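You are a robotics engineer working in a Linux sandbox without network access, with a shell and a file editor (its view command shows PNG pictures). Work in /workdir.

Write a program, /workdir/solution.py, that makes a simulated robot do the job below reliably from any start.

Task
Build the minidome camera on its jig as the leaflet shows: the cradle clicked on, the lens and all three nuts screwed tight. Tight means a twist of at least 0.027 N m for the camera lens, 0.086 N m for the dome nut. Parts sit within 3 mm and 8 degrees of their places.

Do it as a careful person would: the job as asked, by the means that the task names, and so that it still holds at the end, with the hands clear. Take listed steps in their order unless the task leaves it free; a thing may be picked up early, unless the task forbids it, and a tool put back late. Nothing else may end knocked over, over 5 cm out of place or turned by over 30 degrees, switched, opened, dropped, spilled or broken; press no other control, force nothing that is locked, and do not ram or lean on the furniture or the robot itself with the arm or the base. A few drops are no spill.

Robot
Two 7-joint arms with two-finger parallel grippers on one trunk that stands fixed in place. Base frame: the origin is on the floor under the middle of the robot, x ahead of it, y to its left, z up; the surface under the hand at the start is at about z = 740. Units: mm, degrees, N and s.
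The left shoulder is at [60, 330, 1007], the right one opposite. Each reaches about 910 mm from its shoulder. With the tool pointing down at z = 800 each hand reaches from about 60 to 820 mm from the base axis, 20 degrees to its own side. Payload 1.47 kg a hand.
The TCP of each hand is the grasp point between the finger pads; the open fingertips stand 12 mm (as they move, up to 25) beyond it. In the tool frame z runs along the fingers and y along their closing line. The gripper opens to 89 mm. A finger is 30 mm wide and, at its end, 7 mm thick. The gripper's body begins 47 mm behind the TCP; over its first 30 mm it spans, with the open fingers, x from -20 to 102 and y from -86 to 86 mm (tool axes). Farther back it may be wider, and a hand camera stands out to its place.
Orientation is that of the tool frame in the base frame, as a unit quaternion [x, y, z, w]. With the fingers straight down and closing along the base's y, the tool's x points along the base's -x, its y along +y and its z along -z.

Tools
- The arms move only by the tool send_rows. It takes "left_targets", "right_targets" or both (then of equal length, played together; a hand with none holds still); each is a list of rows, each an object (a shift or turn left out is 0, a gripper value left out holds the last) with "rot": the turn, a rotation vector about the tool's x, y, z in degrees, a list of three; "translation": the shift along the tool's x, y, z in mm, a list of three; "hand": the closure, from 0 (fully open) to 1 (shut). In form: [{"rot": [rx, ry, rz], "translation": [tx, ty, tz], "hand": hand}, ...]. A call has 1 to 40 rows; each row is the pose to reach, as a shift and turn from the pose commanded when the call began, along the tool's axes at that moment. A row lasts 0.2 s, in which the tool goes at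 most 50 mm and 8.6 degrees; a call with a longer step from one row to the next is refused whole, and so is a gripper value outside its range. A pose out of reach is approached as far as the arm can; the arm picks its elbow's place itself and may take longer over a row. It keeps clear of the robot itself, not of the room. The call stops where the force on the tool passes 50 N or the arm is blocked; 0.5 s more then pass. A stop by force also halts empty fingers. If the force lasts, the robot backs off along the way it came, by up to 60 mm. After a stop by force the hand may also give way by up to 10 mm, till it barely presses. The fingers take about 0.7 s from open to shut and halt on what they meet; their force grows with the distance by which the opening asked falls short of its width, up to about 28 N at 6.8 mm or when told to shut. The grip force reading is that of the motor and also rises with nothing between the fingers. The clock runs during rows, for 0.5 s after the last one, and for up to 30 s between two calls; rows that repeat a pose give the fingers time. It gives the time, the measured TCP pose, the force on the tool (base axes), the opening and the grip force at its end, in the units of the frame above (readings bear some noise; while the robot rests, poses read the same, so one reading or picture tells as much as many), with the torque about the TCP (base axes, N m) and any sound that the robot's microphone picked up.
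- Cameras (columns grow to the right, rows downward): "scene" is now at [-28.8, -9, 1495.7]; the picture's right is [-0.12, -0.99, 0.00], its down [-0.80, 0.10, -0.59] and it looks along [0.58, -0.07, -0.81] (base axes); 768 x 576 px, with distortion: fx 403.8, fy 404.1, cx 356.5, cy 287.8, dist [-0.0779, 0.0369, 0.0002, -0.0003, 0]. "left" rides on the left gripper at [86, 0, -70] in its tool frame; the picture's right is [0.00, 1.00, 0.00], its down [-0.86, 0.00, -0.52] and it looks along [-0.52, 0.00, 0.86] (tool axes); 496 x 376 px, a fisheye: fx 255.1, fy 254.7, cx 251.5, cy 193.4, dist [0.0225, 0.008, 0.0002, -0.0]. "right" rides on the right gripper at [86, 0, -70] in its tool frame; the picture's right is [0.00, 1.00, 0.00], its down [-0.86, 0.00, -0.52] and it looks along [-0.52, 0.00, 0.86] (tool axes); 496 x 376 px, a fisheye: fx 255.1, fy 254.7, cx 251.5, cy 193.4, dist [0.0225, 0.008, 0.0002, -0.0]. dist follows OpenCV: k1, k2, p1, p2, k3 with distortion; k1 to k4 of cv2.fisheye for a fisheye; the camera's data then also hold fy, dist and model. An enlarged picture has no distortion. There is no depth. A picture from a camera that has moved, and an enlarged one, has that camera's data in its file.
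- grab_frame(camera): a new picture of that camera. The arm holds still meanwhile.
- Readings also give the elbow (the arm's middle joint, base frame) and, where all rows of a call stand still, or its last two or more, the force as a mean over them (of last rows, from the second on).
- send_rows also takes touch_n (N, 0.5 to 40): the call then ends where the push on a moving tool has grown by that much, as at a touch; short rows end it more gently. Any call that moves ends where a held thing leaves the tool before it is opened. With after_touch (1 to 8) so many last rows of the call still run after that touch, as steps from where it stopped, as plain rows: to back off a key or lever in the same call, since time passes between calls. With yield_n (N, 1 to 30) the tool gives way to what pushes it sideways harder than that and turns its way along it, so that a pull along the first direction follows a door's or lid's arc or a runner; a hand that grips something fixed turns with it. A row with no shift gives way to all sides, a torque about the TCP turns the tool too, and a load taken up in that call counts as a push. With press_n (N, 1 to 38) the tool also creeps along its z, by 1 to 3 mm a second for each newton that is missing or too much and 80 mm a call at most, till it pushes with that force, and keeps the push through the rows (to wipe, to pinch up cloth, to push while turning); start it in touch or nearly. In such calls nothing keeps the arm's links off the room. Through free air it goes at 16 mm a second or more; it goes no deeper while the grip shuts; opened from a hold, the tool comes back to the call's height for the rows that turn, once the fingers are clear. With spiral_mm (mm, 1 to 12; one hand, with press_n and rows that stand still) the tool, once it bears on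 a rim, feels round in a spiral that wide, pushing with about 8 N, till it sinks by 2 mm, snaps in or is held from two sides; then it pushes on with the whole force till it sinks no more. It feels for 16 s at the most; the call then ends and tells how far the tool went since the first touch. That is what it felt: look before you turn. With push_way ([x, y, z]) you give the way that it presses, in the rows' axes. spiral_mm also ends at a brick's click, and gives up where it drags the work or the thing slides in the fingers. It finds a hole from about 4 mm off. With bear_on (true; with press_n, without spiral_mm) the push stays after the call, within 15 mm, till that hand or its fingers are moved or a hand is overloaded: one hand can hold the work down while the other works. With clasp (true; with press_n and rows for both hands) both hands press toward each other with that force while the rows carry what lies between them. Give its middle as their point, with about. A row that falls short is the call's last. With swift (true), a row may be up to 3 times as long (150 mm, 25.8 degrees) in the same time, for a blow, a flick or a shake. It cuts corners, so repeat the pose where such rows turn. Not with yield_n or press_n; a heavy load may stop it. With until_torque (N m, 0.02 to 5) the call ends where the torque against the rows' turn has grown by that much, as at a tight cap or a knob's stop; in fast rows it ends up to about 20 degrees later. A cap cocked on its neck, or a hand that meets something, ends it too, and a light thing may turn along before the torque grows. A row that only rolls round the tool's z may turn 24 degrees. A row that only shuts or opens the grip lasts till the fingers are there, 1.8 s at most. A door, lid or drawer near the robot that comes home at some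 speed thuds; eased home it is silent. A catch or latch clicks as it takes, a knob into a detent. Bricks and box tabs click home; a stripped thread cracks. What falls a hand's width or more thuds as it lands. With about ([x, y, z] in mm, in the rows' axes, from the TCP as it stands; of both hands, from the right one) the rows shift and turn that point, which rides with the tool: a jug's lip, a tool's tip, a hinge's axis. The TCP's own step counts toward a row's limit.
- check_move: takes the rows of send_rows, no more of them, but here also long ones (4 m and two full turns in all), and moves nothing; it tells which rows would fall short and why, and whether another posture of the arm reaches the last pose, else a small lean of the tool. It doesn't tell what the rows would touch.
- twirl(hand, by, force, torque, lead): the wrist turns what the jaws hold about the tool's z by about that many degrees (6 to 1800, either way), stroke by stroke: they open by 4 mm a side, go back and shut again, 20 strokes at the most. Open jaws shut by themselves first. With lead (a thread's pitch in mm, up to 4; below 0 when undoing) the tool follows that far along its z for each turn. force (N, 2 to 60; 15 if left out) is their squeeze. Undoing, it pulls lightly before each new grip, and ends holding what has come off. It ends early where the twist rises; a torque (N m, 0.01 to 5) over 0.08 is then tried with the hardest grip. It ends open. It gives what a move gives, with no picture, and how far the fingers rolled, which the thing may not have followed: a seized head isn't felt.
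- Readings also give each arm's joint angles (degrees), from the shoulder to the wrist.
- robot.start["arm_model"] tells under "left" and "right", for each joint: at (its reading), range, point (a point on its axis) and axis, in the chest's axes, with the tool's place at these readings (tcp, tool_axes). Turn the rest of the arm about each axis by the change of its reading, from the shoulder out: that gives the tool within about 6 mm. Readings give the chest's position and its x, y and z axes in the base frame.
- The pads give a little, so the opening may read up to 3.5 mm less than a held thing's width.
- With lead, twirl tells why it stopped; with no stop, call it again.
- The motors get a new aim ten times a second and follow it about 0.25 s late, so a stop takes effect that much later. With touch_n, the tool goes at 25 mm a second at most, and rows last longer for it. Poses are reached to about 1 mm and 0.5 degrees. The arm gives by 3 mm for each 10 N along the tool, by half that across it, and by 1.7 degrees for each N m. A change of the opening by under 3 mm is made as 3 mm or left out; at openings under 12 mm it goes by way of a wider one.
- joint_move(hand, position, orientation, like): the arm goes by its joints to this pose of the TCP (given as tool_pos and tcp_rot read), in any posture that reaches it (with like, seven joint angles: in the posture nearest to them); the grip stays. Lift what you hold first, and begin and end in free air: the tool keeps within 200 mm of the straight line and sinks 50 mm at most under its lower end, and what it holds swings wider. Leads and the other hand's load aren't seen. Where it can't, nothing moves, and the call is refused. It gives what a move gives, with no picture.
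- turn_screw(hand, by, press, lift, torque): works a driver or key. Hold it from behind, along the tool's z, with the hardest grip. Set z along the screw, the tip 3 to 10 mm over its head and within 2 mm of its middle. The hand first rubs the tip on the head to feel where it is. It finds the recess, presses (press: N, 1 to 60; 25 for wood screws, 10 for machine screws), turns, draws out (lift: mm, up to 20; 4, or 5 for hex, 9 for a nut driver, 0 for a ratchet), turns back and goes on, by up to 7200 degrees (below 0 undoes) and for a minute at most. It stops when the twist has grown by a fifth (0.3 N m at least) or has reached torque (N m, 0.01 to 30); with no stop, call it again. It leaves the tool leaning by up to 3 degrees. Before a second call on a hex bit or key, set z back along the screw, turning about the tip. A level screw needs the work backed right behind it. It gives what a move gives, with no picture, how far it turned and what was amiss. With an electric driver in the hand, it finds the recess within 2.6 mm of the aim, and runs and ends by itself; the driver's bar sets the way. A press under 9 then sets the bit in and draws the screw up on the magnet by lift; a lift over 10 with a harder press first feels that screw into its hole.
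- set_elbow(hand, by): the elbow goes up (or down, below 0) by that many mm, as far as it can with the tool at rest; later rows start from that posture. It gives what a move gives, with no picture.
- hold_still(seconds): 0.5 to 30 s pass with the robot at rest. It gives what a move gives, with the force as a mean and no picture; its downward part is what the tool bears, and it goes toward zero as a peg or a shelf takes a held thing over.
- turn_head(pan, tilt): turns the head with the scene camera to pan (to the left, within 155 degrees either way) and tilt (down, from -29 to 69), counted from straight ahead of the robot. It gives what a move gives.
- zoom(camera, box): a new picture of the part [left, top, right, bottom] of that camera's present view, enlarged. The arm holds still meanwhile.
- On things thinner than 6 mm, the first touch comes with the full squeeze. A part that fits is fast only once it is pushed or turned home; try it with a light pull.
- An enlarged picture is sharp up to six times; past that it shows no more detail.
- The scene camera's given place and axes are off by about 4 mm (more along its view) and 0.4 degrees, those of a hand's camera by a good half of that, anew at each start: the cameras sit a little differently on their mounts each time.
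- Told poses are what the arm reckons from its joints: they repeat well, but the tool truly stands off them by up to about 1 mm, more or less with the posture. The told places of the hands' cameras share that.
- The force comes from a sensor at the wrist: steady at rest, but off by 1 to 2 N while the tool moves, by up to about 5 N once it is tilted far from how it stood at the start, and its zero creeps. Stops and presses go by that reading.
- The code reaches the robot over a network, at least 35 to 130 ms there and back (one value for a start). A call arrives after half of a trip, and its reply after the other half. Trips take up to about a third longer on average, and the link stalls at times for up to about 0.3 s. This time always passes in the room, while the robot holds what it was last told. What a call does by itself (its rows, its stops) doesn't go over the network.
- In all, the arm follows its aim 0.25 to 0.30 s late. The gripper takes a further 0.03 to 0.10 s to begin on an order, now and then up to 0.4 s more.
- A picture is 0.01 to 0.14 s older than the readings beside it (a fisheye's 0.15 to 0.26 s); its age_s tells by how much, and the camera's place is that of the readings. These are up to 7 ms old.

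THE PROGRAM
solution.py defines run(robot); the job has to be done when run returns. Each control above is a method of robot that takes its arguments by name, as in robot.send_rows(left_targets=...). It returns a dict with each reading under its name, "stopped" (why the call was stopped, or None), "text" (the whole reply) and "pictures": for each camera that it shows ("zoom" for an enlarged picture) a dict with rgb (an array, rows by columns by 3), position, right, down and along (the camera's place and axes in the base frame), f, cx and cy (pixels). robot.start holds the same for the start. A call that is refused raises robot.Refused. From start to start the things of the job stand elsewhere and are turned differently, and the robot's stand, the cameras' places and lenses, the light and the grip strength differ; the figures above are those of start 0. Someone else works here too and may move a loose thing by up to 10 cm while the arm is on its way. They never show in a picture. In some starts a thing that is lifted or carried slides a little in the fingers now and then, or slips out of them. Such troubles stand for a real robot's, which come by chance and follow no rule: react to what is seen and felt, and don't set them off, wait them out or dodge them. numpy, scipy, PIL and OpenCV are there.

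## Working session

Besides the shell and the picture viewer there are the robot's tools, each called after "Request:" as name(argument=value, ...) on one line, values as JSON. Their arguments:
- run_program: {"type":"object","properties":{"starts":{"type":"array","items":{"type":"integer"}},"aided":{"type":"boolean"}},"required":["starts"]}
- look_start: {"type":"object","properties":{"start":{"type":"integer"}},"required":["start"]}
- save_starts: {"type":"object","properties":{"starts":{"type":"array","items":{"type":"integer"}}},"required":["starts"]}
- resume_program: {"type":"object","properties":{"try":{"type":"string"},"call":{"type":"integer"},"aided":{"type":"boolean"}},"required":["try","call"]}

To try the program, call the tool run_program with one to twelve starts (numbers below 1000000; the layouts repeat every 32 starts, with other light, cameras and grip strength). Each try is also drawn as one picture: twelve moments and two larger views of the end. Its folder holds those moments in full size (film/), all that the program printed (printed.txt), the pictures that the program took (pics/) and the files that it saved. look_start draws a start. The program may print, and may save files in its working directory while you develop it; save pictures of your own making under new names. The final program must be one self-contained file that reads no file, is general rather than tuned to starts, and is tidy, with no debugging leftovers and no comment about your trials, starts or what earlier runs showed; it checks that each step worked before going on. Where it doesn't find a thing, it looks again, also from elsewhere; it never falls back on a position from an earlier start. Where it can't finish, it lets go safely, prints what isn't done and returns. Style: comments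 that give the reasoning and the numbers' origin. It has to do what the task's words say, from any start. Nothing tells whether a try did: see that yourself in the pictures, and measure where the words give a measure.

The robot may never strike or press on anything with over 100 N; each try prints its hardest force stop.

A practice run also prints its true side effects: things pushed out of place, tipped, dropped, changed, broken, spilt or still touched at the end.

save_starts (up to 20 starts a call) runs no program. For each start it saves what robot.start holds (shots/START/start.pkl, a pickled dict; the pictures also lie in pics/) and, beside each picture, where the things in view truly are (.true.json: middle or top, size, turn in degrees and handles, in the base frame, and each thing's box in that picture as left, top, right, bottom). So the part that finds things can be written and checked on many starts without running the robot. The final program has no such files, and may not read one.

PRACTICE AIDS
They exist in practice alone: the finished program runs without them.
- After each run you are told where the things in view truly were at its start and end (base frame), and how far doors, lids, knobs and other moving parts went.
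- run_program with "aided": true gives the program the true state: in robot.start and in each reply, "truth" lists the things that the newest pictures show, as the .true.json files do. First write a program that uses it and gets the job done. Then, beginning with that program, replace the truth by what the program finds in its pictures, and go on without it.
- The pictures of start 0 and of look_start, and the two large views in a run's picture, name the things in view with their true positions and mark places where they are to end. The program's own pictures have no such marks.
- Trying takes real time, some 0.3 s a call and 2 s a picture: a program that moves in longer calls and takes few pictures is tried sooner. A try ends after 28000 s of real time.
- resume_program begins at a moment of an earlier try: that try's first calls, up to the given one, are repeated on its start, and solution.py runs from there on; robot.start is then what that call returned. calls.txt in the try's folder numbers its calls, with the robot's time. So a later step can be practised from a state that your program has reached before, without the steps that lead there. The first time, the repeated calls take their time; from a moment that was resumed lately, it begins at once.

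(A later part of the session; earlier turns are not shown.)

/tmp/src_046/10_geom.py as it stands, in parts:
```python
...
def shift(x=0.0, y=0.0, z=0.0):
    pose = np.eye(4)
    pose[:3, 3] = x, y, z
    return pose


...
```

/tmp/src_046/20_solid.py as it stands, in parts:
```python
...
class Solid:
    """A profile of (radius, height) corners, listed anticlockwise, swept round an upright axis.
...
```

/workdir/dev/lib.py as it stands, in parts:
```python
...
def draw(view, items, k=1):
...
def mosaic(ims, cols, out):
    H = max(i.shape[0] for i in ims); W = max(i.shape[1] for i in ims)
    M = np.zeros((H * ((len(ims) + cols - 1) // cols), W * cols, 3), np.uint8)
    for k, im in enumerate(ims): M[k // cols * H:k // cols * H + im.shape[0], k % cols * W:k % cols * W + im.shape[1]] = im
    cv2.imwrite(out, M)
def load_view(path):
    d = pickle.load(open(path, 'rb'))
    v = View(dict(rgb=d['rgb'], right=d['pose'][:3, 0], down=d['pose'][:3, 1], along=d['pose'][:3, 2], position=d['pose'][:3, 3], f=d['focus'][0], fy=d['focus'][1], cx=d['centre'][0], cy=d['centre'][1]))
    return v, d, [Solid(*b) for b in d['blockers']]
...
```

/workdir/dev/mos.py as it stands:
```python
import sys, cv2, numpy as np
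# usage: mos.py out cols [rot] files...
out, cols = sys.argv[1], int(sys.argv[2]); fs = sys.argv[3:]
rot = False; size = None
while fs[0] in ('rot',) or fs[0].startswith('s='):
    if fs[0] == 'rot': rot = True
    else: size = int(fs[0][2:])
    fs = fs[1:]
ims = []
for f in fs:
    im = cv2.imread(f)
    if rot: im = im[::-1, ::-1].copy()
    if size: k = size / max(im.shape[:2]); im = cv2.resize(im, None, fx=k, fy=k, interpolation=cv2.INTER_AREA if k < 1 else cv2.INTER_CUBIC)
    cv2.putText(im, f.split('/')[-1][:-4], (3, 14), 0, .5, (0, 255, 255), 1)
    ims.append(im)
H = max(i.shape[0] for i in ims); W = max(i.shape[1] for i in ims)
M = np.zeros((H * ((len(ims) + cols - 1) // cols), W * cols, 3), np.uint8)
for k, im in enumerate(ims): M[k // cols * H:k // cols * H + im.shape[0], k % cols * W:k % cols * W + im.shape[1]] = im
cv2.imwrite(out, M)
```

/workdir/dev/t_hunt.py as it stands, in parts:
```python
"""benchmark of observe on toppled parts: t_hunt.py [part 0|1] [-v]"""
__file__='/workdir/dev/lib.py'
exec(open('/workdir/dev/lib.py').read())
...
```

```bash
cd /workdir; awk '/== mount nut/{f=1} f' runs/047_start15/log.txt | head -120 | cut -c1-230
```

```text
== mount nut after call 292 t 443 real 598
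   plan right tilt 0 0.2s yaw -166 -> 179 goal [702.08 -40.5  773.9 ] [ 17.   1.  -0. 133.  -0.  46.   3.] 
  293   446s r joint_move  dq 5 -> [473.7, -204.7, 871.6] F[-0.5, 0.2, -0.1] Tz0.000 w73.2/0 
  294   447s r 1 rows hand 0.65  -> [473.9, -204.5, 871.7] F[-0.4, 0.1, -0.2] Tz0.000 w31.3/0 
      see 295 nut loose ok [ 472.32 -207.22  740.  ] moved [-1.67 -2.69  0.    0.  ] | L 0.94 z+1.0 F 0.94 z+0.9 l0.7 | 0.2s
  296   449s r 4 rows  -> [471.7, -207.6, 787.2] F[-0.8, 0.0, -0.2] Tz0.000 w31.3/0 
      see 297 nut loose ok [ 472.27 -206.82  740.  ] moved [-0.05  0.4   0.    0.  ] | L 0.93 z+0.4 F 0.95 z+0.3 l0.5 | 0.1s
  298   450s r 1 rows  -> [472.9, -206.7, 782.1] F[-0.6, 0.2, -0.3] Tz0.000 w31.3/0 
  299   451s r 4 rows {'touch_n': 6} -> [472.5, -206.5, 772.1] F[-0.8, 0.0, -0.3] Tz0.000 w31.3/0 
  300   454s r 3 rows hand 1.00  -> [472.5, -206.5, 772.1] F[-0.7, 0.0, -0.2] Tz0.000 w16.7/28 
  301   457s r 15 rows  -> [702.1, -40.3, 829.7] F[-0.8, -0.1, -0.4] Tz0.000 w16.7/28 
      see 302 nut held ok [704.05 -40.61 797.6 ] moved [ 2.12 -0.02  0.    0.  ] | L 0.80 z-1.4 F 0.81 z-1.3 l1.4 | 0.2s
      sight 302 closed [647.41 -38.63 752.  ] moved [-0.68  1.07 -0.08] rise 0.38 sup 0.53
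  303   460s r 3 rows  -> [699.0, -38.8, 818.5] F[-0.8, -0.1, -0.2] Tz0.000 w16.7/28 
  304   461s r 11 rows {'touch_n': 4.0} -> [700.4, -39.2, 812.9] F[0.3, 0.0, 0.3] Tz0.000 w16.5/28 stopped in row 6 (right hand): TOUCH
  305   463s r 7 rows {'touch_n': 4.0} -> [700.4, -39.2, 812.9] F[0.0, -0.1, 0.6] Tz-0.010 w16.5/28 stopped in row 4 (right hand): TOUCH
      lowered to 6.9
  306   464s r 6 rows  -> [699.4, -39.8, 830.0] F[-0.8, -0.1, -0.5] Tz0.000 w16.5/28 
      see 307 nut held ok ASKEW 6.2 [701.35 -39.93 796.5 ] moved [ 0.19  0.15 -1.39  0.04] | L 0.40 z-1.3 F 0.51 z-1.4 l1.3 S 0.84 z-1.0 l6.3 | 1.6s
      sight 307 closed [647.08 -38.56 752.  ] moved [-0.33  0.07  0.1 ] rise -0.22 sup 0.49
  308   468s r 3 rows  -> [699.8, -39.6, 822.6] F[-0.8, 0.1, -0.4] Tz0.000 w16.5/28  right hand out of reach, approached as far as the arm can=row 3 (row 3: the arm is stretched; short by 4.0 mm and 2.0 degrees)
  309   470s r 11 rows {'touch_n': 4.0} -> [701.3, -39.3, 813.9] F[0.8, 0.8, -2.3] Tz-0.010 w16.5/28 stopped in row 9 (right hand): TOUCH
  310   472s r 7 rows {'touch_n': 4.0} -> [701.7, -39.6, 812.8] F[0.1, 0.7, 0.0] Tz0.000 w16.5/27 stopped in row 7 (right hand): TOUCH
  311   474s r 6 rows {'touch_n': 4.0} -> [701.7, -39.6, 812.8] F[-0.7, 0.0, 0.5] Tz0.000 w16.5/28 stopped in row 4 (right hand): TOUCH
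      lowered to 5.3
  312   475s r 5 rows  -> [701.6, -40.2, 812.7] F[1.3, 2.1, -0.5] Tz0.010 w16.5/28 
  313   476s r 1 rows hand 0.65  -> [701.3, -40.6, 812.3] F[-0.8, 0.1, -0.2] Tz0.000 w31.6/0 
  314   478s r 4 rows  -> [700.5, -40.5, 834.7] F[-0.9, -0.1, -0.2] Tz-0.010 w31.6/0 
      see 315 nut set ok [700.43 -39.49 778.4 ] moved [-0.64 -0.15  0.    0.  ] | L 0.89 z+0.7 F 0.83 z+0.5 l0.5 | 0.3s
  316   479s r 1 rows  -> [699.5, -40.7, 865.1] F[-0.9, -0.1, 0.4] Tz-0.010 w31.6/0 
== screw nut False after call 316 t 479 real 669
== mount nut after call 316 t 479 real 669
   plan left tilt 24 0.1s yaw 164 -> 119 goal [620.76   8.6  773.9 ] [24. 48. -1. 72. -3. 36.  9.] 
  317   483s r joint_move  dq 1 -> [349.8, -305.0, 1179.8] F[-0.8, -0.1, -0.4] Tz0.000 w31.6/0 
  318   485s l joint_move  dq 0 -> [761.5, 42.9, 866.1] F[0.2, -0.2, -0.7] Tz0.040 w28.1/0 
  319   486s l 1 rows hand 0.65  -> [761.4, 43.1, 866.2] F[0.0, -0.3, -1.0] Tz0.050 w31.3/0 
      see 320 nut loose ok [796.53  34.69 740.  ] moved [-2.09  2.17  0.    0.  ] | L 0.99 z+0.7 F 0.99 z+0.7 l0.5 | 0.2s
  321   488s l 4 rows  -> [792.1, 36.4, 788.6] F[0.6, -0.1, -1.0] Tz0.030 w31.3/0 
      see 322 nut loose ok [796.25  34.68 740.  ] moved [-0.29 -0.01  0.    0.  ] | L 0.97 z+1.6 F 0.97 z+1.6 l0.1 | 0.2s
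  323   489s l 1 rows  -> [794.1, 34.9, 784.6] F[0.7, -0.5, -0.7] Tz0.050 w30.8/0 
  324   490s l 4 rows {'touch_n': 6} -> [798.0, 34.2, 773.7] F[0.5, -0.2, -0.3] Tz0.030 w30.8/0 
  325   492s l 3 rows hand 1.00  -> [798.0, 34.3, 774.0] F[0.2, 0.0, -0.5] Tz0.030 w16.7/25 
  326   495s l 12 rows  -> [621.3, 7.2, 831.4] F[0.7, -0.8, -1.0] Tz0.030 w16.7/26 
      see 327 nut held ok [620.49   8.44 797.4 ] moved [ 0.03 -0.23  0.    0.  ] | L 0.87 z+0.3 F 0.90 z+0.3 l0.3 | 0.2s
      sight 327 closed [645.82 -38.5  752.  ] moved [-1.25  0.06  0.18] rise -0.71 sup 0.87
  328   498s l 3 rows  -> [620.2, 7.5, 820.0] F[0.9, -0.5, -1.0] Tz0.010 w16.7/26 
  329   500s l 11 rows {'touch_n': 4.0} -> [620.7, 7.5, 813.0] F[0.8, -1.1, -0.7] Tz0.040 w16.7/25 stopped in row 7 (left hand): TOUCH
  330   501s l 6 rows {'touch_n': 4.0} -> [620.7, 7.5, 813.0] F[1.2, -1.1, -0.5] Tz0.030 w16.7/25 stopped in row 4 (left hand): TOUCH
      lowered to 5.1
  331   503s l 5 rows  -> [620.2, 8.6, 813.0] F[2.3, 2.4, 1.1] Tz0.150 w16.5/24 
  332   504s l 1 rows hand 0.65  -> [619.7, 8.8, 812.8] F[-0.6, 0.9, -0.4] Tz-0.020 w30.5/0 
  333   505s l 4 rows  -> [619.3, 7.1, 834.5] F[0.5, -1.1, -0.8] Tz0.010 w30.5/0 
      see 334 nut set ok [620.76   8.14 778.4 ] moved [ 1.4  -0.43  0.    0.  ] | L 0.94 z+1.0 F 0.96 z+1.0 l0.2 | 0.3s
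  335   507s l 1 rows  -> [619.8, 7.2, 865.3] F[0.5, -0.8, -0.7] Tz0.000 w30.5/0 
== screw nut False after call 335 t 507 real 715
== mount nut after call 335 t 507 real 715
   plan right tilt 0 0.1s yaw -166 -> -121 goal [618.29 -84.95 773.9 ] [  9.  11.  -0. 119.  -0.  49.  -6.] 
  336   510s l joint_move  dq 2 -> [349.8, 330.2, 1179.9] F[-0.5, -0.1, -0.1] Tz0.020 w30.5/0 
  337   513s r joint_move  dq 1 -> [549.4, -256.1, 871.6] F[-0.8, 0.1, -0.5] Tz0.010 w31.6/0 
  338   514s r 1 rows hand 0.65  -> [549.4, -256.4, 872.0] F[-0.8, 0.1, -0.2] Tz0.000 w31.6/0 
      see 339 nut loose ok [ 548.18 -258.48  740.  ] moved [-1.42 -2.1   0.    0.  ] | L 0.94 z+0.8 F 0.93 z+0.6 l0.6 | 0.2s
  340   516s r 4 rows  -> [548.2, -258.9, 787.5] F[-0.9, 0.0, -0.3] Tz0.000 w31.6/0 
      see 341 nut loose ok [ 548.12 -257.98  740.  ] moved [-0.05  0.5   0.    0.  ] | L 0.92 z+0.6 F 0.88 z+0.5 l0.4 | 0.1s
  342   517s r 1 rows  -> [548.7, -257.6, 782.5] F[-0.8, 0.0, -0.2] Tz0.000 w31.6/0 
  343   518s r 4 rows {'touch_n': 6} -> [548.8, -257.9, 771.4] F[-0.8, -0.1, -0.1] Tz-0.010 w31.6/0 
  344   520s r 3 rows hand 1.00  -> [548.8, -257.8, 771.6] F[-0.7, -0.1, -0.2] Tz-0.010 w16.5/26 
  345   523s r 11 rows  -> [618.8, -84.2, 829.0] F[-0.6, 0.1, -0.3] Tz0.000 w15.9/26 
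      see 346 nut held ok [618.49 -84.77 797.4 ] moved [0.01 0.02 0.   0.  ] | L 0.90 z+1.1 F 0.88 z+1.1 l0.2 | 0.1s
      sight 346 closed [644.66 -34.67 752.  ] moved [-1.16  3.83  1.29] rise -1.81 sup 0.37
  347   526s r 3 rows  -> [618.1, -81.3, 818.3] F[-0.7, 0.1, -0.5] Tz0.010 w15.9/26 
  348   528s r 11 rows {'touch_n': 4.0} -> [618.8, -81.3, 814.5] F[-0.6, 0.1, 0.1] Tz0.000 w15.9/26 stopped in row 6 (right hand): TOUCH
  349   529s r 9 rows {'touch_n': 4.0} -> [619.0, -81.2, 814.5] F[-1.0, -0.1, 0.4] Tz0.010 w15.9/26 stopped in row 4 (right hand): TOUCH
      lowered to 9.0
  350   530s r 5 rows  -> [618.6, -81.4, 828.7] F[-0.7, 0.1, -0.6] Tz-0.010 w15.9/26 
      see 351 nut held ok [618.35 -81.94 797.1 ] moved [0.01 0.04 0.   0.  ] | L 0.93 z+1.0 F 0.92 z+1.1 l0.2 | 0.1s
      sight 351 closed [645.44 -34.1  752.  ] moved [ 0.78  0.57 -0.27] rise 4.32 sup 0.36
  352   534s r 3 rows  -> [618.8, -81.0, 818.2] F[-0.7, 0.2, -0.4] Tz0.000 w15.9/26 
  353   535s r 11 rows {'touch_n': 4.0} -> [619.3, -80.6, 814.8] F[-0.6, 0.2, 0.3] Tz-0.010 w15.9/26 stopped in row 6 (right hand): TOUCH
  354   537s r 9 rows {'touch_n': 4.0} -> [619.2, -80.1, 814.5] F[-1.0, 0.9, -0.1] Tz0.000 w15.9/26 stopped in row 4 (right hand): TOUCH
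      lowered to 9.0
  355   538s r 3 rows  -> [619.2, -80.3, 817.8] F[-0.8, 0.2, -0.5] Tz0.000 w15.9/27 
  356   538s r 1 rows  -> [619.1, -80.3, 817.6] F[-0.7, 0.1, -0.5] Tz0.000 w15.9/26 
  357   540s r 11 rows {'touch_n': 4.0} -> [620.1, -80.0, 814.6] F[-0.7, 0.2, 0.2] Tz0.010 w15.9/26 stopped in row 4 (right hand): TOUCH
  358   541s r 9 rows {'touch_n': 4.0} -> [620.4, -80.2, 814.7] F[-0.9, 0.0, -0.3] Tz0.000 w15.9/26 stopped in row 4 (right hand): TOUCH
      lowered to 9.2
  359   542s r 3 rows  -> [619.8, -80.2, 818.1] F[-1.0, 0.0, -0.6] Tz0.010 w15.9/26 
  360   543s r 1 rows  -> [618.8, -78.8, 818.5] F[-1.0, 0.1, -0.5] Tz0.000 w15.9/27 
  361   546s r 11 rows {'touch_n': 4.0} -> [619.4, -79.4, 810.5] F[-0.8, 0.2, 0.0] Tz0.000 w15.9/26 stopped in row 9 (right hand): TOUCH
  362   547s r 6 rows {'touch_n': 4.0} -> [619.3, -79.4, 810.5] F[-1.1, 0.1, 0.3] Tz0.000 w15.9/26 stopped in row 4 (right hand): TOUCH
      lowered to 5.0
  363   548s r 5 rows  -> [618.6, -79.4, 810.6] F[-0.7, 1.1, 1.8] Tz0.000 w15.9/26 
  364   549s r 1 rows hand 0.65  -> [618.6, -80.1, 809.7] F[-0.9, 0.1, -0.3] Tz0.000 w30.5/0 
  365   551s r 4 rows  -> [619.2, -79.7, 832.6] F[-0.9, 0.0, -0.5] Tz0.000 w30.5/0 
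      see 366 nut set MISSING [618.75 -80.04 778.4 ] moved [0. 0. 0. 0.] | L 0.15 z-0.8 F 0.17 z-1.6 l3.1 S 0.20 z+3.2 l10.5 | 4.3s
Trouble: the dome nut is not where it was put
  367   556s r 1 rows hand 0.59  -> [619.1, -79.8, 832.5] F[-1.0, 0.0, -0.6] Tz0.000 w36.5/0 
  368   557s r 1 rows  -> [618.6, -80.1, 862.1] F[-1.0, 0.2, -0.5] Tz0.000 w36.5/0 
  369   559s r joint_move  dq 1 -> [349.2, -304.9, 1179.9] F[-1.0, 0.1, -0.4] Tz0.000 w36.5/0 
  370   560s r turn_head {'pan': -8.0, 'tilt': 50} -> [349.9, -304.7, 1179.8] F[-0.9, 0.1, -0.3] Tz0.000 w36.5/0 
   stock nut(574,-49)  wall -483
   plan right tilt 0 0.1s yaw 45 -> 60 goal [618.75 -81.04 773.9 ] [ 29.  27.  -0.  95.  -0.  58. 163.] 
  380   570s r joint_move  dq 2 -> [573.7, -49.5, 884.0] F[-1.0, 0.3, -0.4] Tz0.000 w36.5/0 
  381   570s r 1 rows hand 0.65  -> [573.6, -49.5, 883.9] F[-0.9, 0.3, -0.4] Tz0.000 w30.5/0 
      see 382 nut loose ok ASKEW 0.2 [574.71 -50.63 752.02] moved [ 0.56 -1.39  0.02 -0.  ] | L 0.76 z-3.3 F 0.77 z-3.3 l0.2 | 0.5s
   plan right tilt 0 0.1s yaw 45 -> 105 goal [500. -60. 740.] [ 29.  26.  -0.  96.  -0.  58. 163.] 
  383   572s r joint_move  dq 2 -> [574.5, -50.8, 883.8] F[-1.0, 0.3, -0.2] Tz0.000 w30.5/0 
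  384   573s r 1 rows hand 0.65  -> [574.4, -50.6, 883.9] F[-1.0, 0.4, -0.3] Tz0.010 w30.5/0 
      see 385 nut loose ok ASKEW 0.1 [574.61 -50.62 752.01] moved [-0.1   0.01 -0.01  0.  ] | L 0.76 z-3.4 F 0.76 z-3.4 l0.1 | 0.5s
  386   575s r 4 rows  -> [574.1, -50.5, 799.1] F[-0.9, 0.1, -0.3] Tz0.010 w30.5/0 
      see 387 nut loose ok ASKEW 178.9 [576.08 -49.8  766.16] moved [ 1.47  0.83 14.15 -0.29] | L 0.65 z-3.4 F 0.65 z-3.4 l0.3 S 0.51 z+0.4 l1.6 S 0.66 z-3.4 l0.3 S 0.45 z+7.1 l72.2 S 0.44 z+1.7 l43.8 S 0.83 z+15.3 l179.0 | 25.1s
  388   602s r 2 rows  -> [574.5, -50.8, 869.8] F[-0.8, 0.2, 0.0] Tz0.000 w30.5/0 
   plan left tilt 165 0.1s yaw 11 -> 135 goal [490.69 -50.51 752.82] [  45.   27.   -3.   99.  -15.   46. -117.] 
  389   609s r joint_move  dq 1 -> [349.7, -304.9, 1179.7] F[-0.8, 0.2, 0.0] Tz0.000 w30.5/0 
  390   614s l joint_move  dq 1 -> [539.9, -56.3, 876.9] F[0.0, 0.6, -0.7] Tz0.000 w30.5/0 
  391   614s l 1 rows hand 0.65  -> [539.9, -56.0, 877.1] F[-0.3, 0.1, -0.6] Tz0.010 w30.5/0 
      see 392 nut loose ok ASKEW 179.3 [575.99 -49.2  766.11] moved [-0.09  0.6  -0.05 -0.01] | L 0.88 z+1.9 F 0.90 z+1.9 l0.8 | 0.5s
  393   616s l 4 rows  -> [561.4, -51.4, 794.5] F[-0.1, -0.1, -0.1] Tz0.030 w30.5/0 
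      see 394 nut loose ok ASKEW 179.3 [576.82 -49.25 766.1 ] moved [ 0.82 -0.05 -0.01 -0.  ] | L 0.90 z+1.3 F 0.89 z+1.3 l0.2 | 0.3s
  395   618s l 1 rows  -> [563.7, -51.5, 789.9] F[-0.5, -0.5, -0.7] Tz0.040 w30.5/0 
  396   619s l 4 rows {'touch_n': 6} -> [566.7, -50.9, 780.4] F[-0.1, -0.3, -0.5] Tz0.040 w30.5/0 
```

```bash
cd /workdir && cd runs/047_start15 && python3 ../../dev/mos.py ../../pics/a.png 2 s=700 o302.jpg o327.jpg o346.jpg o351.jpg 2>&1 | tail -1; cd ../..; grep -h "sight.*closed" runs/047_*/log.txt | awk '{print $NF}' | sort -n | tr '\n' ' '; grep "sight.*closed" runs/047_start15/log.txt | cut -c1-200
```

```text
0.17 0.21 0.22 0.22 0.23 0.24 0.24 0.34 0.34 0.35 0.36 0.36 0.37 0.37 0.37 0.37 0.41 0.41 0.47 0.48 0.49 0.49 0.50 0.52 0.53 0.53 0.54 0.54 0.55 0.56 0.57 0.59 0.61 0.63 0.64 0.64 0.65 0.67 0.68 0.71 0.72 0.87       sight 302 closed [647.41 -38.63 752.  ] moved [-0.68  1.07 -0.08] rise 0.38 sup 0.53
      sight 307 closed [647.08 -38.56 752.  ] moved [-0.33  0.07  0.1 ] rise -0.22 sup 0.49
      sight 327 closed [645.82 -38.5  752.  ] moved [-1.25  0.06  0.18] rise -0.71 sup 0.87
      sight 346 closed [644.66 -34.67 752.  ] moved [-1.16  3.83  1.29] rise -1.81 sup 0.37
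      sight 351 closed [645.44 -34.1  752.  ] moved [ 0.78  0.57 -0.27] rise 4.32 sup 0.36
      sight 464 closed [645.54 -33.62 752.  ] moved [0.1  0.48 0.15] rise 0.42 sup 0.21
      sight 469 closed [645.41 -34.41 752.  ] moved [-0.04 -0.31 -0.29] rise -0.40 sup 0.23
      sight 562 closed [644.98 -34.18 752.  ] moved [-0.47 -0.08  0.69] rise -1.20 sup 0.36
      sight 567 closed [645.42 -33.99 752.  ] moved [-0.02  0.11  0.53] rise 0.29 sup 0.34
      sight 750 closed [645.   -33.72 752.  ] moved [-0.45  0.38  0.36] rise 0.13 sup 0.35
      sight 755 closed [645.52 -33.87 752.  ] moved [0.07 0.23 0.07] rise -0.95 sup 0.37
      sight 829 closed [645.34 -34.73 752.  ] moved [-0.18 -0.85 -0.1 ] rise -0.44 sup 0.24
      sight 834 closed [644.86 -34.37 752.  ] moved [-0.66 -0.49  0.22] rise -0.79 sup 0.22
      sight 957 closed [645.56 -33.98 752.  ] moved [ 0.05 -0.11  0.14] rise 1.42 sup 0.41
      sight 962 closed [645.64 -33.81 752.  ] moved [ 0.08  0.17 -0.02] rise 0.74 sup 0.34
      sight 1070 closed [647.29 -30.69 752.  ] moved [ 1.73  3.29 -0.05] rise 0.39 sup 0.22
      sight 1075 closed [645.   -34.28 752.  ] moved [-0.57 -0.31  0.18] rise -0.98 sup 0.24
      sight 1209 closed [645.65 -33.93 752.  ] moved [ 0.09  0.05 -0.41] rise -1.31 sup 0.37
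      sight 1214 closed [645.51 -33.72 752.  ] moved [-0.14  0.21  0.15] rise -1.64 sup 0.37
```

View /workdir/pics/a.png

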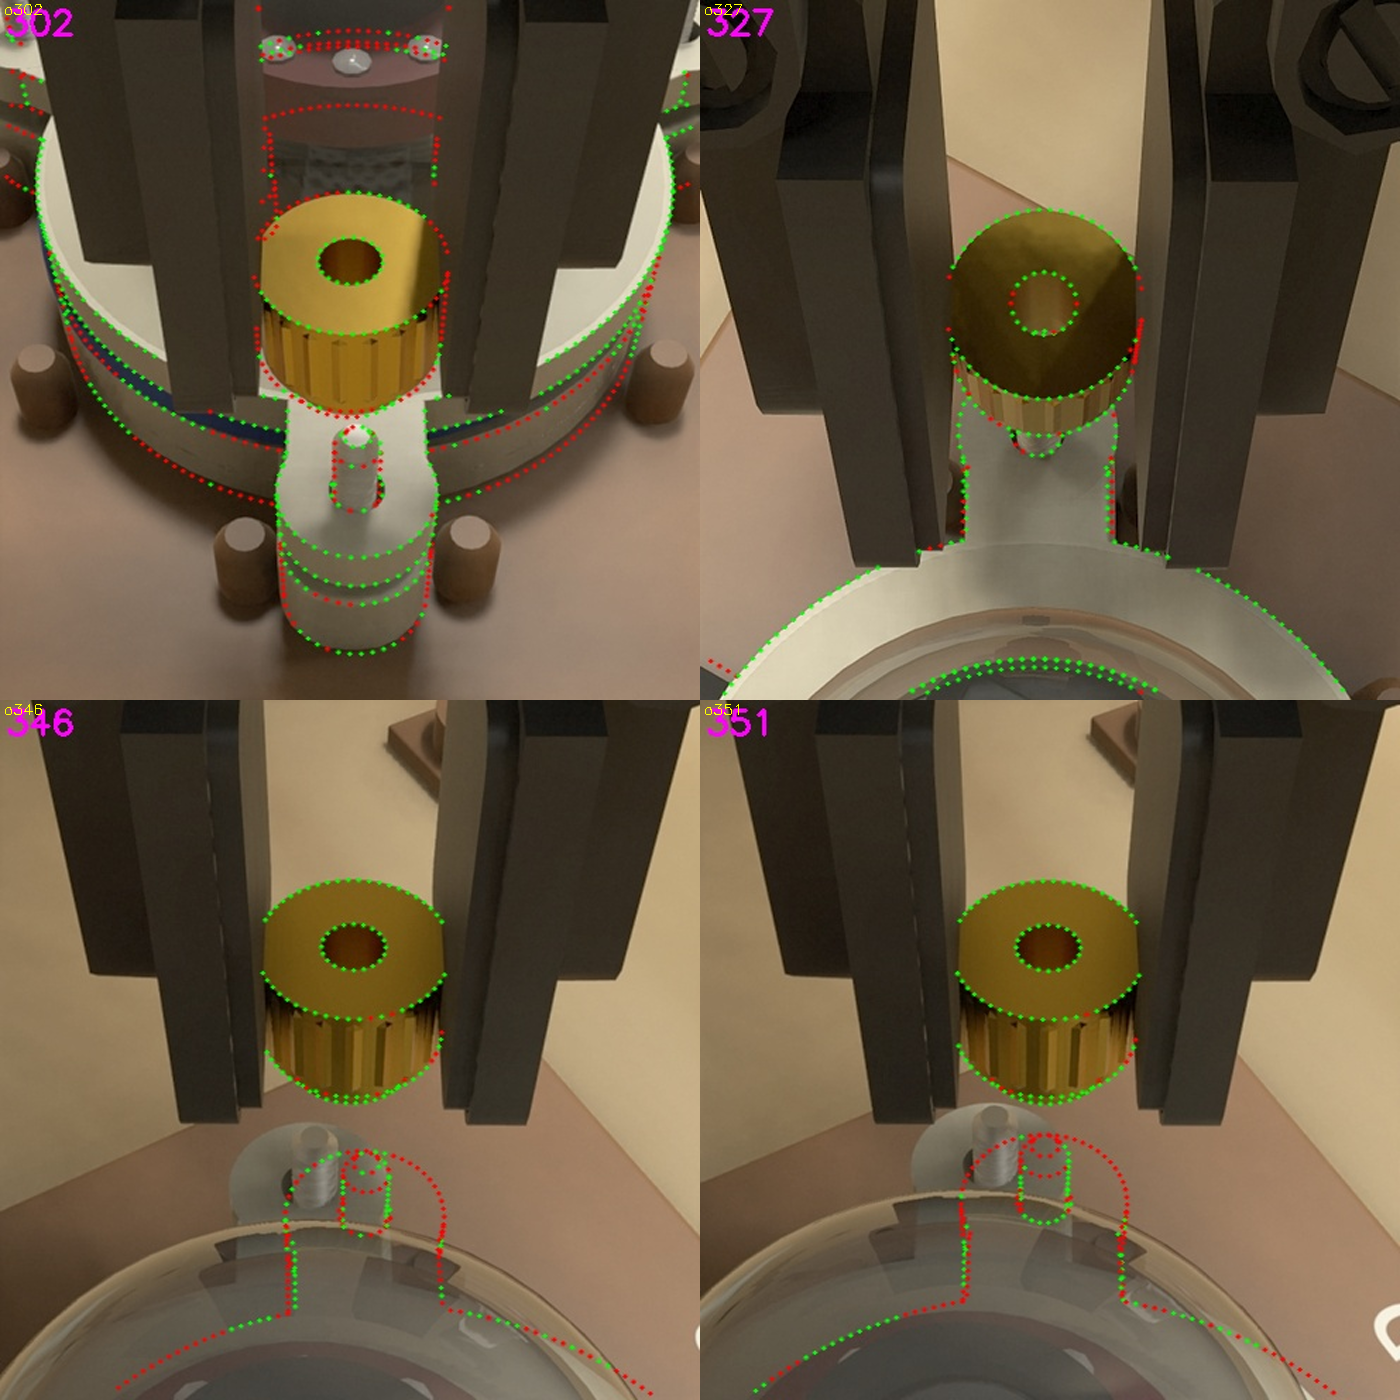

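```bash
cd /workdir && sed -n 40,208p src/40_view.py; sed -n 1,141p src/20_solid.py; ls runs/*/v*_closed.pkl | cut -d/ -f2 | uniq -c
```

```text
    def shows(self, pixels, margin=0):
        return np.all((pixels >= margin) & (pixels <= self.size - 1 - margin), axis=1)

    def window(self, point, radius, pose=None):
        """The box of pixels round a ball, moved to lie within the picture."""
        pose = self.pose if pose is None else pose
        half = np.clip(radius / norm(point - pose[:3, 3]) * self.focus[0], self.size[1] / 12, self.size[1] / 2 - 1)
        middle = np.clip(self.project(point, pose)[0], half, self.size - 1 - half)
        return [int(round(edge)) for edge in (*middle - half, *middle + half)]

    def scale(self, point):
        """Pixels per mm at a point."""
        return self.focus[0] / carry(inverse(self.pose), point)[2]

    def sample(self, pixels):
        """Colours at a rows x columns x 2 array of pixel positions."""
        pixels = pixels.astype(np.float32)
        return cv2.remap(self.smooth, pixels[..., 0], pixels[..., 1], cv2.INTER_LINEAR,
                         borderMode=cv2.BORDER_REPLICATE)


class Trace:
    """The visible edges of a shape in one view, each with the image edge that lies next to it."""

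    def __init__(self, view, solids, pose, blockers=(), pixels_apart=5.0):
        self.view = view
        back = inverse(pose)
        spacing = pixels_apart / view.scale(pose[:3, 3])
        self.points, self.directions = visible_edges(solids, carry(back, view.eye), spacing, moved(blockers, back))
        toward = carry(back, view.eye) - self.points
        end_on = np.abs((toward * self.directions).sum(axis=1)) > 0.95 * np.linalg.norm(toward, axis=1)
        shown = view.shows(view.project(carry(pose, self.points)), 4) & ~end_on
        self.points, self.directions = self.points[shown], self.directions[shown]
        self.lay(pose)
        if view.silhouettes:
            mask = np.zeros(view.size[::-1], np.uint8)
            for solid in moved(solids, pose) + list(blockers):
                cv2.fillConvexPoly(mask, cv2.convexHull(np.round(view.project(outline([solid]))).astype(np.int32)), 1)
            sides = [np.round(self.pixels + side * self.across).astype(int) for side in (-2, 2)]
            outer = ~np.all([mask[side[:, 1], side[:, 0]] for side in sides], axis=0)
            self.points, self.directions = self.points[outer], self.directions[outer]
            self.lay(pose)

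    def lay(self, pose):
        self.pixels = self.view.project(carry(pose, self.points))
        along = self.view.project(carry(pose, self.points + 0.1 * self.directions)) - self.pixels
        self.along = along / (np.linalg.norm(along, axis=1, keepdims=True) + 1e-9)
        self.across = self.along[:, ::-1] * [1, -1]

    def match(self, pose, reach):
        """Looks across each edge for a step in colour, preferring clear steps that lie near."""
        self.lay(pose)
        if not len(self.points):
            self.offset, self.weight, self.found = np.zeros(0), np.zeros(0), self.pixels
            return
        half = int(np.ceil(reach)) + 2
        offsets = np.arange(-half, half + 1)
        grid = self.pixels[:, None] + offsets[:, None] * self.across[:, None]
        strip = sum(self.view.sample(grid + side * self.along[:, None]) for side in (-1.5, 0.0, 1.5)) / 3
        slope = np.linalg.norm(strip[:, 2:] - strip[:, :-2], axis=2) / 2
        left, middle, right = slope[:, :-2], slope[:, 1:-1], slope[:, 2:]
        peak = (middle > left) & (middle >= right) & (middle > 2.5 * self.view.grain)
        where = offsets[2:-2] + 0.5 * (right - left) / np.maximum(2 * middle - left - right, 1e-6) * peak
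        clear = middle / (middle + 6 * self.view.grain) * peak
        best = np.arange(len(where)), np.argmax(clear * np.exp(-(where / reach) ** 2), axis=1)
        self.offset, self.weight = where[best], clear[best]
        self.found = self.pixels + self.offset[:, None] * self.across

    def misses(self, pose, camera=None):
        """Distances in pixels from the matched image edges to the shape's edges at another pose."""
        return ((self.view.project(carry(pose, self.points), camera) - self.found) * self.across).sum(axis=1)

    def support(self):
        """The share of the edges that lie on an image edge; edges that fall together in the picture count as one."""
        counts = 1 / np.maximum(1 - cdist(self.pixels, self.pixels) / 5, 0).sum(axis=1)
        return float(counts[(self.weight > 0) & (np.abs(self.offset) < 1.2)].sum() / max(counts.sum(), 1))


def adjust(traces, misses, spread, reach):
    """One robust Gauss-Newton step for misses(step), held to zero by the prior spread of each unknown."""
    spread = np.array(spread, float)
    free = np.nonzero(spread)[0]
    miss = misses(np.zeros(len(spread)))
    slopes = np.column_stack([(misses(0.01 * np.eye(len(spread))[k]) - miss) / 0.01 for k in free])
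    clear = np.concatenate([trace.weight for trace in traces])
    step = np.zeros(len(free))
    for _ in range(4):
        weight = clear / (1 + ((miss + slopes @ step) / (0.35 * reach)) ** 2) ** 2
        information = slopes.T @ (slopes * weight[:, None]) + np.diag(spread[free] ** -2.0)
        step = -np.linalg.solve(information, slopes.T @ (weight * miss))
    whole = np.zeros(len(spread))
    whole[free] = step
    return whole


def fit(view, solids, pose, spread, blockers=(), reaches=(5, 3, 2, 1.5)):
    """Draws a shape onto the image's edges. Returns its pose and the share of edges that agree."""
    for reach in reaches:
        trace = Trace(view, solids, pose, blockers)
        if len(trace.points) < 12:
            return pose, 0.0
        for _ in range(3):
            trace.match(pose, reach)
            pose = nudged(pose, adjust([trace], lambda step: trace.misses(nudged(pose, step)), spread, reach))
    trace.match(pose, reaches[-1])
    return pose, trace.support()


def search(view, solids, poses, distance, blockers=(), keep=1):
    """Slides each pose level by up to distance, scoring the slopes across its edges. Returns the best few."""
    place = poses[0][:3, 3]
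    shrink = min(1.0, 2.5 / view.scale(place))      # 2.5 px a mm is fine enough to start a fit from
    per_mm = (view.project(place + np.eye(3)[:2]) - view.project(place)).T * shrink
    half = int(distance * np.linalg.norm(per_mm, 2)) + 1
    traces = [Trace(view, solids, pose, blockers, pixels_apart=4 / shrink) for pose in poses]
    spots = [np.round((trace.pixels + 0.5) * shrink - 0.5).astype(int) for trace in traces]
    if not len(np.vstack(spots)):
        return []
    small = cv2.resize(view.smooth, None, fx=shrink, fy=shrink, interpolation=cv2.INTER_AREA)
    low, high = np.vstack(spots).min(axis=0), np.vstack(spots).max(axis=0) + 2 * half + 1
    small = cv2.copyMakeBorder(small, *[half] * 4, cv2.BORDER_REPLICATE)[low[1]:high[1], low[0]:high[0]]
    slope_x, slope_y = cv2.Sobel(small, -1, 1, 0) / 8, cv2.Sobel(small, -1, 0, 1) / 8
    layers = []
    for cosine, sine in polar(1, np.arange(12) * 15.0).T.astype(np.float32):
        across = np.linalg.norm(cosine * slope_x + sine * slope_y, axis=2)
        along = np.linalg.norm(cosine * slope_y - sine * slope_x, axis=2)
        lined_up = np.maximum(across - 1.5 * along, 0)
        layers.append(cv2.GaussianBlur(lined_up / (lined_up + 10 * view.grain), (0, 0), 1.0))
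    moves = np.stack(np.meshgrid(*[np.arange(-half, half + 1)] * 2), axis=-1) @ np.linalg.inv(per_mm).T
    allowed = np.linalg.norm(moves, axis=2) <= distance
    found = []
    for pose, trace, pixels in zip(poses, traces, spots):
        bins = np.round(np.degrees(np.arctan2(trace.across[:, 1], trace.across[:, 0])) / 15).astype(int) % 12
        score = np.zeros(allowed.shape, np.float32)
        for (column, row), k in zip(pixels - low, bins):
            score += layers[k][row:row + 2 * half + 1, column:column + 2 * half + 1]
        peaks = (score == cv2.dilate(score, np.ones((5, 5)))) & allowed
        for k in np.argsort(-score[peaks])[:keep]:
            found.append((-score[peaks][k] / max(len(bins), 12), len(found), shift(*moves[peaks][k]) @ pose))
    return [pose for _, _, pose in sorted(found)[:keep]]


def locate(view, solids, poses, distance, spread, blockers=(), keep=3):
    """Search, then fit. Returns the best pose and the share of its edges that agree with the picture."""
    fits = [fit(view, solids, pose, spread, blockers) for pose in search(view, solids, poses, distance, blockers, keep)]
    return max(fits, key=lambda found: found[1], default=(poses[0], 0.0))


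def slid(view, pose, point, rise):
    """The pose slid along the line of sight to a point, until it is higher by rise."""
    along = point - view.eye
    return shift(*(along * rise / along[2])) @ pose


def sight(view, solids, pose, distance, blockers, turns=None):
    """Locates a shape that should stand level at the height of pose; turns are the yaws to try, unless it's round.

    A camera is surest of direction and least sure of distance. So the distance is left free in the fit, and the
    shape is then slid along the line of sight back to its known height. Returns that pose, the pose as it was
    fitted, and the share of its edges that agree.
    """
    found, support = locate(view, solids, [pose @ turn(z=yaw) for yaw in turns or (0,)], distance,
                            [3, 3, 2, 0, 0, 3 if turns else 0], blockers)
    if not support:
        return pose, pose, 0.0
    seen = carry(found, Trace(view, solids, found, blockers).points).mean(axis=0)
    return slid(view, found, seen, pose[2, 3] - found[2, 3]), found, support


# ---------------------------------------------------------------- shapes

class Solid:
    """A profile of (radius, height) corners, listed anticlockwise, swept round an upright axis.

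    With a core (half sizes in x and y) the sweep follows a rectangle at that radius from the core:
    its corners are round, or sharp if square is set. That covers discs, rings, boxes, trays and lugs.
    """

    def __init__(self, profile, at=None, core=(0.0, 0.0), square=False):
        self.profile = np.array(profile, float)
        self.at = np.eye(4) if at is None else at
        self.back = np.linalg.inv(self.at)
        self.core, self.square = np.array(core, float), square
        self.low = np.r_[-self.core - self.profile[:, 0].max(), self.profile[:, 1].min()]
        self.high = np.r_[self.core + self.profile[:, 0].max(), self.profile[:, 1].max()]

    def contains(self, points):
        local = carry(self.back, points)
        inside = np.all((local > self.low) & (local < self.high), axis=1)
        local = local[inside]
        out = np.maximum(np.abs(local[:, :2]) - self.core, 0.0)
        radius = (out.max(axis=1) if self.square else np.hypot(*out.T)) + 1e-6
        odd = np.zeros(len(local), bool)
        for (r0, z0), (r1, z1) in zip(self.profile, np.roll(self.profile, -1, axis=0)):
            if z0 != z1:
                spans = (local[:, 2] >= z0) != (local[:, 2] >= z1)
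                odd ^= spans & (radius < r0 + (local[:, 2] - z0) * (r1 - r0) / (z1 - z0))
        inside[inside] = odd
        return inside

    def _round_trip(self, radius, spacing):
        """Points of the sweep at one radius, and the outward direction at each."""
        points, outward = [], []
        sides = self.core + (radius if self.square else 0.0)
        for quarter in range(4):
            normal = np.round(polar(1, 90 * quarter))
            length = sides[1 - quarter % 2]
            count = int(round(2 * length / spacing))
            along = ((np.arange(count) + 0.5) / max(count, 1) * 2 - 1) * length
            points.append(normal * (self.core + radius) + np.outer(along, [-normal[1], normal[0]]))
            outward.append(np.tile(normal, (count, 1)))
            if not self.square:
                count = max(2, int(round(radius * np.pi / 2 / spacing)))
                arc = polar(1, 90 * (quarter + (np.arange(count) + 0.5) / count)).T
                points.append(np.sign(arc) * self.core + radius * arc)
                outward.append(arc)
        return np.vstack(points), np.vstack(outward)

    def edges(self, eye, spacing):
        """Points on all creases and on the outline seen from eye: (point, direction, a point just inside)."""
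        eye = carry(self.back, eye)
        found = []
        before, after = np.roll(self.profile, 1, axis=0), np.roll(self.profile, -1, axis=0)
        for earlier, corner, later in zip(before, self.profile, after):
            come, go = corner - earlier, later - corner
            come, go = come / norm(come), go / norm(go)
            if corner[0] > 0:
                flat, outward = self._round_trip(corner[0], spacing)
                inward = np.array([-come[1] - go[1], come[0] + go[0]])
                ones = np.ones((len(flat), 1))
                found.append((np.c_[flat, corner[1] * ones], np.c_[-outward[:, 1], outward[:, 0], 0 * ones],
                              np.c_[inward[0] * outward, inward[1] * ones]))
            if go[1] == 0 or max(corner[0], later[0]) == 0:
                continue
            count = max(1, int(round(norm(later - corner) / spacing)))
            line = corner + np.outer((np.arange(count) + 0.5) / count, later - corner)
            for signs in ((1, 1), (-1, 1), (-1, -1), (1, -1)):
                ways = [np.array(signs, float)] if self.square else self._grazing(eye, signs, line.mean(0), go)
                for way in ways:
                    found.append((np.c_[self.core * signs + np.outer(line[:, 0], way), line[:, 1]],
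                                  np.tile(np.r_[go[0] * way, go[1]], (count, 1)),
                                  np.tile(np.r_[-go[1] * way, go[0]], (count, 1))))
        points, directions, inward = (np.vstack(column) for column in zip(*found))
        return carry(self.at, points), directions @ self.at[:3, :3].T, carry(self.at, points + 0.2 * inward)

    def _grazing(self, eye, signs, middle, slope):
        """Directions, within one round corner, in which a line of sight grazes the flank."""
        toward = eye[:2] - self.core * signs
        cosine = (middle[0] - slope[0] / slope[1] * (middle[1] - eye[2])) / max(norm(toward), 1e-6)
        if abs(cosine) >= 1:
            return []
        facing, spread = bearing((0, 0), toward), np.degrees(np.arccos(cosine))
        return [way for way in (polar(1, facing + spread), polar(1, facing - spread)) if np.all(way * signs > 0)]


def rod(radius, bottom, top, at=None, chamfer=0.0, **shape):
    cap = [(radius, top - chamfer), (radius - chamfer, top)] if chamfer else [(radius, top)]
    return Solid([(0, bottom), (radius, bottom), *cap, (0, top)], at, **shape)


def box(length, width, bottom, top, at=None, chamfer=0.0):
    half = min(length, width) / 2
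    return rod(half, bottom, top, at, chamfer, core=(length / 2 - half, width / 2 - half), square=True)


def inside_any(solids, points):
    inside = np.zeros(len(points), bool)
    for solid in solids:
        inside |= solid.contains(points)
    return inside


def moved(solids, pose):
    return [Solid(s.profile, pose @ s.at, s.core, s.square) for s in solids]


def outline(solids):
    """Points all over the creases of a shape, enough to span its hull."""
    return np.vstack([solid.edges(solid.at[:3, 3] + [0, 0, 1000], 2.0)[0] for solid in solids])


def in_sight(points, eye, solids):
    """Which points the eye can see: steps along each line of sight, finer near the point."""
    toward = eye - points
    toward /= np.linalg.norm(toward, axis=1, keepdims=True)
    steps = np.r_[0.3, 0.7, 1.2, 2:12:1.0, 12:40:2.0, 40:120:4.0]
    free = np.ones(len(points), bool)
    for solid in solids:
        # Only the lines that cross the solid's bounding box need to be stepped along.
        start, way = carry(solid.back, points), toward @ solid.back[:3, :3].T + 1e-9
        first, second = (solid.low - start) / way, (solid.high - start) / way
        enter, leave = np.minimum(first, second).max(axis=1), np.maximum(first, second).min(axis=1)
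        line, step = np.nonzero((steps > enter[:, None]) & (steps < leave[:, None]) & free[:, None])
        free[line[solid.contains(points[line] + toward[line] * steps[step, None])]] = False
    return free


def visible_edges(solids, eye, spacing, blockers=()):
    """Points and directions of the edges that the eye sees; seams within a joined body are no edges."""
    points, directions = [], []
    for solid in solids:
        on_edge, direction, within = solid.edges(eye, spacing)
        real = ~inside_any([other for other in solids if other is not solid], within)
        points.append(on_edge[real])
        directions.append(direction[real])
    points, directions = np.vstack(points), np.vstack(directions)
    seen = in_sight(points, eye, [*solids, *blockers])
    return points[seen], directions[seen]


      1 022_start9
      3 023_start9
      3 024_start9
      3 038_start14
      3 038_start5
      3 040_start1
      4 040_start3
      3 040_start4
      4 040_start6
      3 040_start7
      3 041_start2
      3 041_start6
      2 042_start32
     18 042_start47
      1 043_start32
      3 043_start47
      3 047_start0
      3 047_start10
      3 047_start11
      4 047_start12
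      3 047_start13
     19 047_start15
      4 047_start8
      3 047_start9
```

```bash
cd /workdir && grep "sight.*closed" runs/04[0-7]*/log.txt runs/038*/log.txt | grep -v 047_start15 | sed 's/runs.//; s/.log.txt: *sight//' | awk '{$1=$1};1' | cut -c1-130 | sort -k1,1 | awk '{print}' | head -80
```

```text
041_start2 290 closed [646.79 -40.2 752. ] moved [-0.83 -0.22 -0.05] rise 1.19 sup 0.45
041_start2 322 closed [648.01 -40.67 752. ] moved [ 1.22 -0.47 0.09] rise 0.59 sup 0.52
041_start2 354 closed [648.91 -41.62 752. ] moved [ 0.9 -0.95 -0.54] rise -0.85 sup 0.65
041_start6 297 closed [647.42 -39.52 752. ] moved [ 0.42 -0.53 -0.1 ] rise -0.17 sup 0.58
041_start6 329 closed [648.18 -38.18 752. ] moved [ 0.76 1.34 -0.41] rise 0.83 sup 0.52
041_start6 362 closed [647.45 -38.78 752. ] moved [-0.73 -0.59 -0.63] rise 0.70 sup 0.58
042_start32 558 closed [650.12 -39.07 752. ] moved [ 1.99 -0.3 0.34] rise 1.41 sup 0.58
042_start32 654 closed [649.19 -38.02 752. ] moved [-0.92 1.05 -0.08] rise 1.01 sup 0.55
042_start47 1055 closed [646.51 -33.91 752. ] moved [-0.66 0.27 -0.12] rise 2.40 sup 0.44
042_start47 1059 closed [647.13 -34.28 752. ] moved [ 0.62 -0.38 0.41] rise 0.24 sup 0.40
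042_start47 1130 closed [647.41 -35.87 752. ] moved [ 0.28 -1.59 -0.38] rise -0.51 sup 0.25
042_start47 1135 closed [647.37 -35.79 752. ] moved [ 0.24 -1.51 -0.38] rise -0.75 sup 0.26
042_start47 1199 closed [647.51 -35.56 752. ] moved [ 0.38 -1.28 -0.57] rise -0.48 sup 0.26
042_start47 1204 closed [647.57 -35.58 752. ] moved [ 0.44 -1.29 -0.44] rise -0.67 sup 0.27
042_start47 1270 closed [647.13 -34.28 752. ] moved [0. 0. 0.] rise 0.00 sup 0.00
042_start47 1274 closed [647.48 -36.62 752. ] moved [ 0.35 -2.33 -0.83] rise -1.76 sup 0.28
042_start47 489 closed [648.79 -37.93 752. ] moved [1.29 0.89 0.26] rise 1.24 sup 0.57
042_start47 530 closed [647.97 -37.22 752. ] moved [-0.82 0.72 1.09] rise 0.35 sup 0.45
042_start47 768 closed [648.74 -38.44 752. ] moved [ 0.77 -1.22 -0.15] rise 0.43 sup 0.41
042_start47 773 closed [648.86 -38.38 752. ] moved [ 0.12 0.06 -0.03] rise 0.46 sup 0.42
042_start47 842 closed [648.86 -36.15 752. ] moved [0.01 2.23 1.04] rise -1.95 sup 0.31
042_start47 846 closed [648.15 -37.39 752. ] moved [-0.71 0.99 -0.13] rise 0.77 sup 0.38
042_start47 914 closed [649.29 -38.23 752. ] moved [ 1.14 -0.84 -0.01] rise 0.17 sup 0.39
042_start47 918 closed [649.26 -38.44 752. ] moved [-0.02 -0.21 0.01] rise 0.19 sup 0.42
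042_start47 986 closed [648.8 -36.91 752. ] moved [-0.47 1.53 -0.09] rise -1.87 sup 0.38
042_start47 991 closed [647.17 -34.18 752. ] moved [-1.62 2.73 0.27] rise -0.95 sup 0.38
043_start32 669 closed [648.67 -38.02 752. ] moved [0.09 0.14 0.15] rise 0.14 sup 0.52
043_start47 554 closed [647.95 -37.88 752. ] moved [0.89 1.18 0.05] rise 0.87 sup 0.57
043_start47 595 closed [646.83 -37.16 752. ] moved [-1.13 0.72 0.61] rise -1.23 sup 0.77
043_start47 614 closed [647.17 -39.91 752. ] moved [ 0.34 -2.75 -0.35] rise 1.37 sup 0.50
047_start0 309 closed [647.07 -39.76 752. ] moved [ 0.05 -0.25 0.12] rise 0.59 sup 0.56
047_start0 327 closed [647.72 -39.27 752. ] moved [ 0.65 0.49 -0.46] rise 1.38 sup 0.61
047_start0 345 closed [648.69 -41.29 752. ] moved [ 0.97 -2.02 0.45] rise 1.34 sup 0.57
047_start10 316 closed [648.36 -38.81 752. ] moved [ 0.12 0.39 -0.21] rise 0.16 sup 0.64
047_start10 334 closed [649.55 -39.25 752. ] moved [ 1.19 -0.44 0.07] rise 0.37 sup 0.48
047_start10 352 closed [648.92 -39.42 752. ] moved [-0.63 -0.16 -0.15] rise 1.21 sup 0.64
047_start11 314 closed [646.82 -38.57 752. ] moved [-0.83 0.92 0.12] rise 0.60 sup 0.59
047_start11 332 closed [647.95 -39.31 752. ] moved [ 1.13 -0.74 0.01] rise 0.40 sup 0.49
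047_start11 350 closed [647.2 -38.75 752. ] moved [-0.75 0.56 -0.27] rise 1.39 sup 0.72
047_start12 368 closed [648.28 -39.16 752. ] moved [-0.44 0.16 -0.1 ] rise -0.07 sup 0.50
047_start12 386 closed [649.53 -40.28 752. ] moved [ 1.24 -1.12 -0.26] rise 0.55 sup 0.54
047_start12 391 closed [649.69 -40.02 752. ] moved [0.16 0.25 0.02] rise 0.23 sup 0.55
047_start12 410 closed [649.31 -40.35 752. ] moved [-0.38 -0.33 0.04] rise -0.81 sup 0.65
047_start13 331 closed [ 647.46 -135.99 752. ] moved [-0.97 3.14 0.67] rise -0.36 sup 0.17
047_start13 349 closed [ 647.25 -138.12 752. ] moved [-1.18 1.01 0.42] rise -2.11 sup 0.41
047_start13 368 closed [ 647.28 -138.13 752. ] moved [ 0.03 -0.01 -0.17] rise 0.94 sup 0.68
047_start8 388 closed [ 648.53 -138.82 752. ] moved [0.36 0.14 0.3 ] rise -0.05 sup 0.53
047_start8 393 closed [ 648.53 -138.88 752. ] moved [-0. -0.06 -0.04] rise -0.09 sup 0.52
047_start8 412 closed [ 649.05 -138.84 752. ] moved [0.52 0.03 0.22] rise 0.94 sup 0.63
047_start8 430 closed [ 649.68 -139.46 752. ] moved [ 0.63 -0.62 -0.09] rise 0.12 sup 0.67
047_start9 321 closed [647.51 -39.68 752. ] moved [-0.17 0.34 -0.09] rise 0.69 sup 0.54
047_start9 339 closed [648.87 -41.02 752. ] moved [ 1.36 -1.33 0.05] rise 0.38 sup 0.47
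047_start9 358 closed [648.17 -40.32 752. ] moved [-0.7 0.7 -0.41] rise -1.11 sup 0.71grep: runs/038*/log.txt: No such file or directory
```

```bash
cd /workdir && cat > /tmp/t_dome.py <<'EOF'
__file__='/workdir/dev/lib.py'
exec(open('/workdir/dev/lib.py').read())
DOME=Solid([(0,11),(29.4,11),*[(29.4*np.cos(a),26.1+29.4*np.sin(a)) for a in np.radians(np.arange(0,90,15))],(0,55.5)])
fs=sorted(glob.glob('runs/047*/v*_closed.pkl'))
fs=[f for f in fs if 'start15' not in f][:16]
ims=[]
for f in fs:
    v,d,bl=load_view(f)
    im=draw(v,[([DOME],d['at']@shift(z=16),[])]); im=np.ascontiguousarray(im[::-1,::-1]); im=(255*(im/255.)**.7).astype(np.uint8)
    cv2.putText(im,f[5:].replace('_closed.pkl',''),(4,20),0,.6,(255,0,255),2); ims.append(cv2.resize(im,(420,420)))
mosaic(ims,4,'pics/a.png')
EOF
python3 /tmp/t_dome.py
```

```text
(no output)
```

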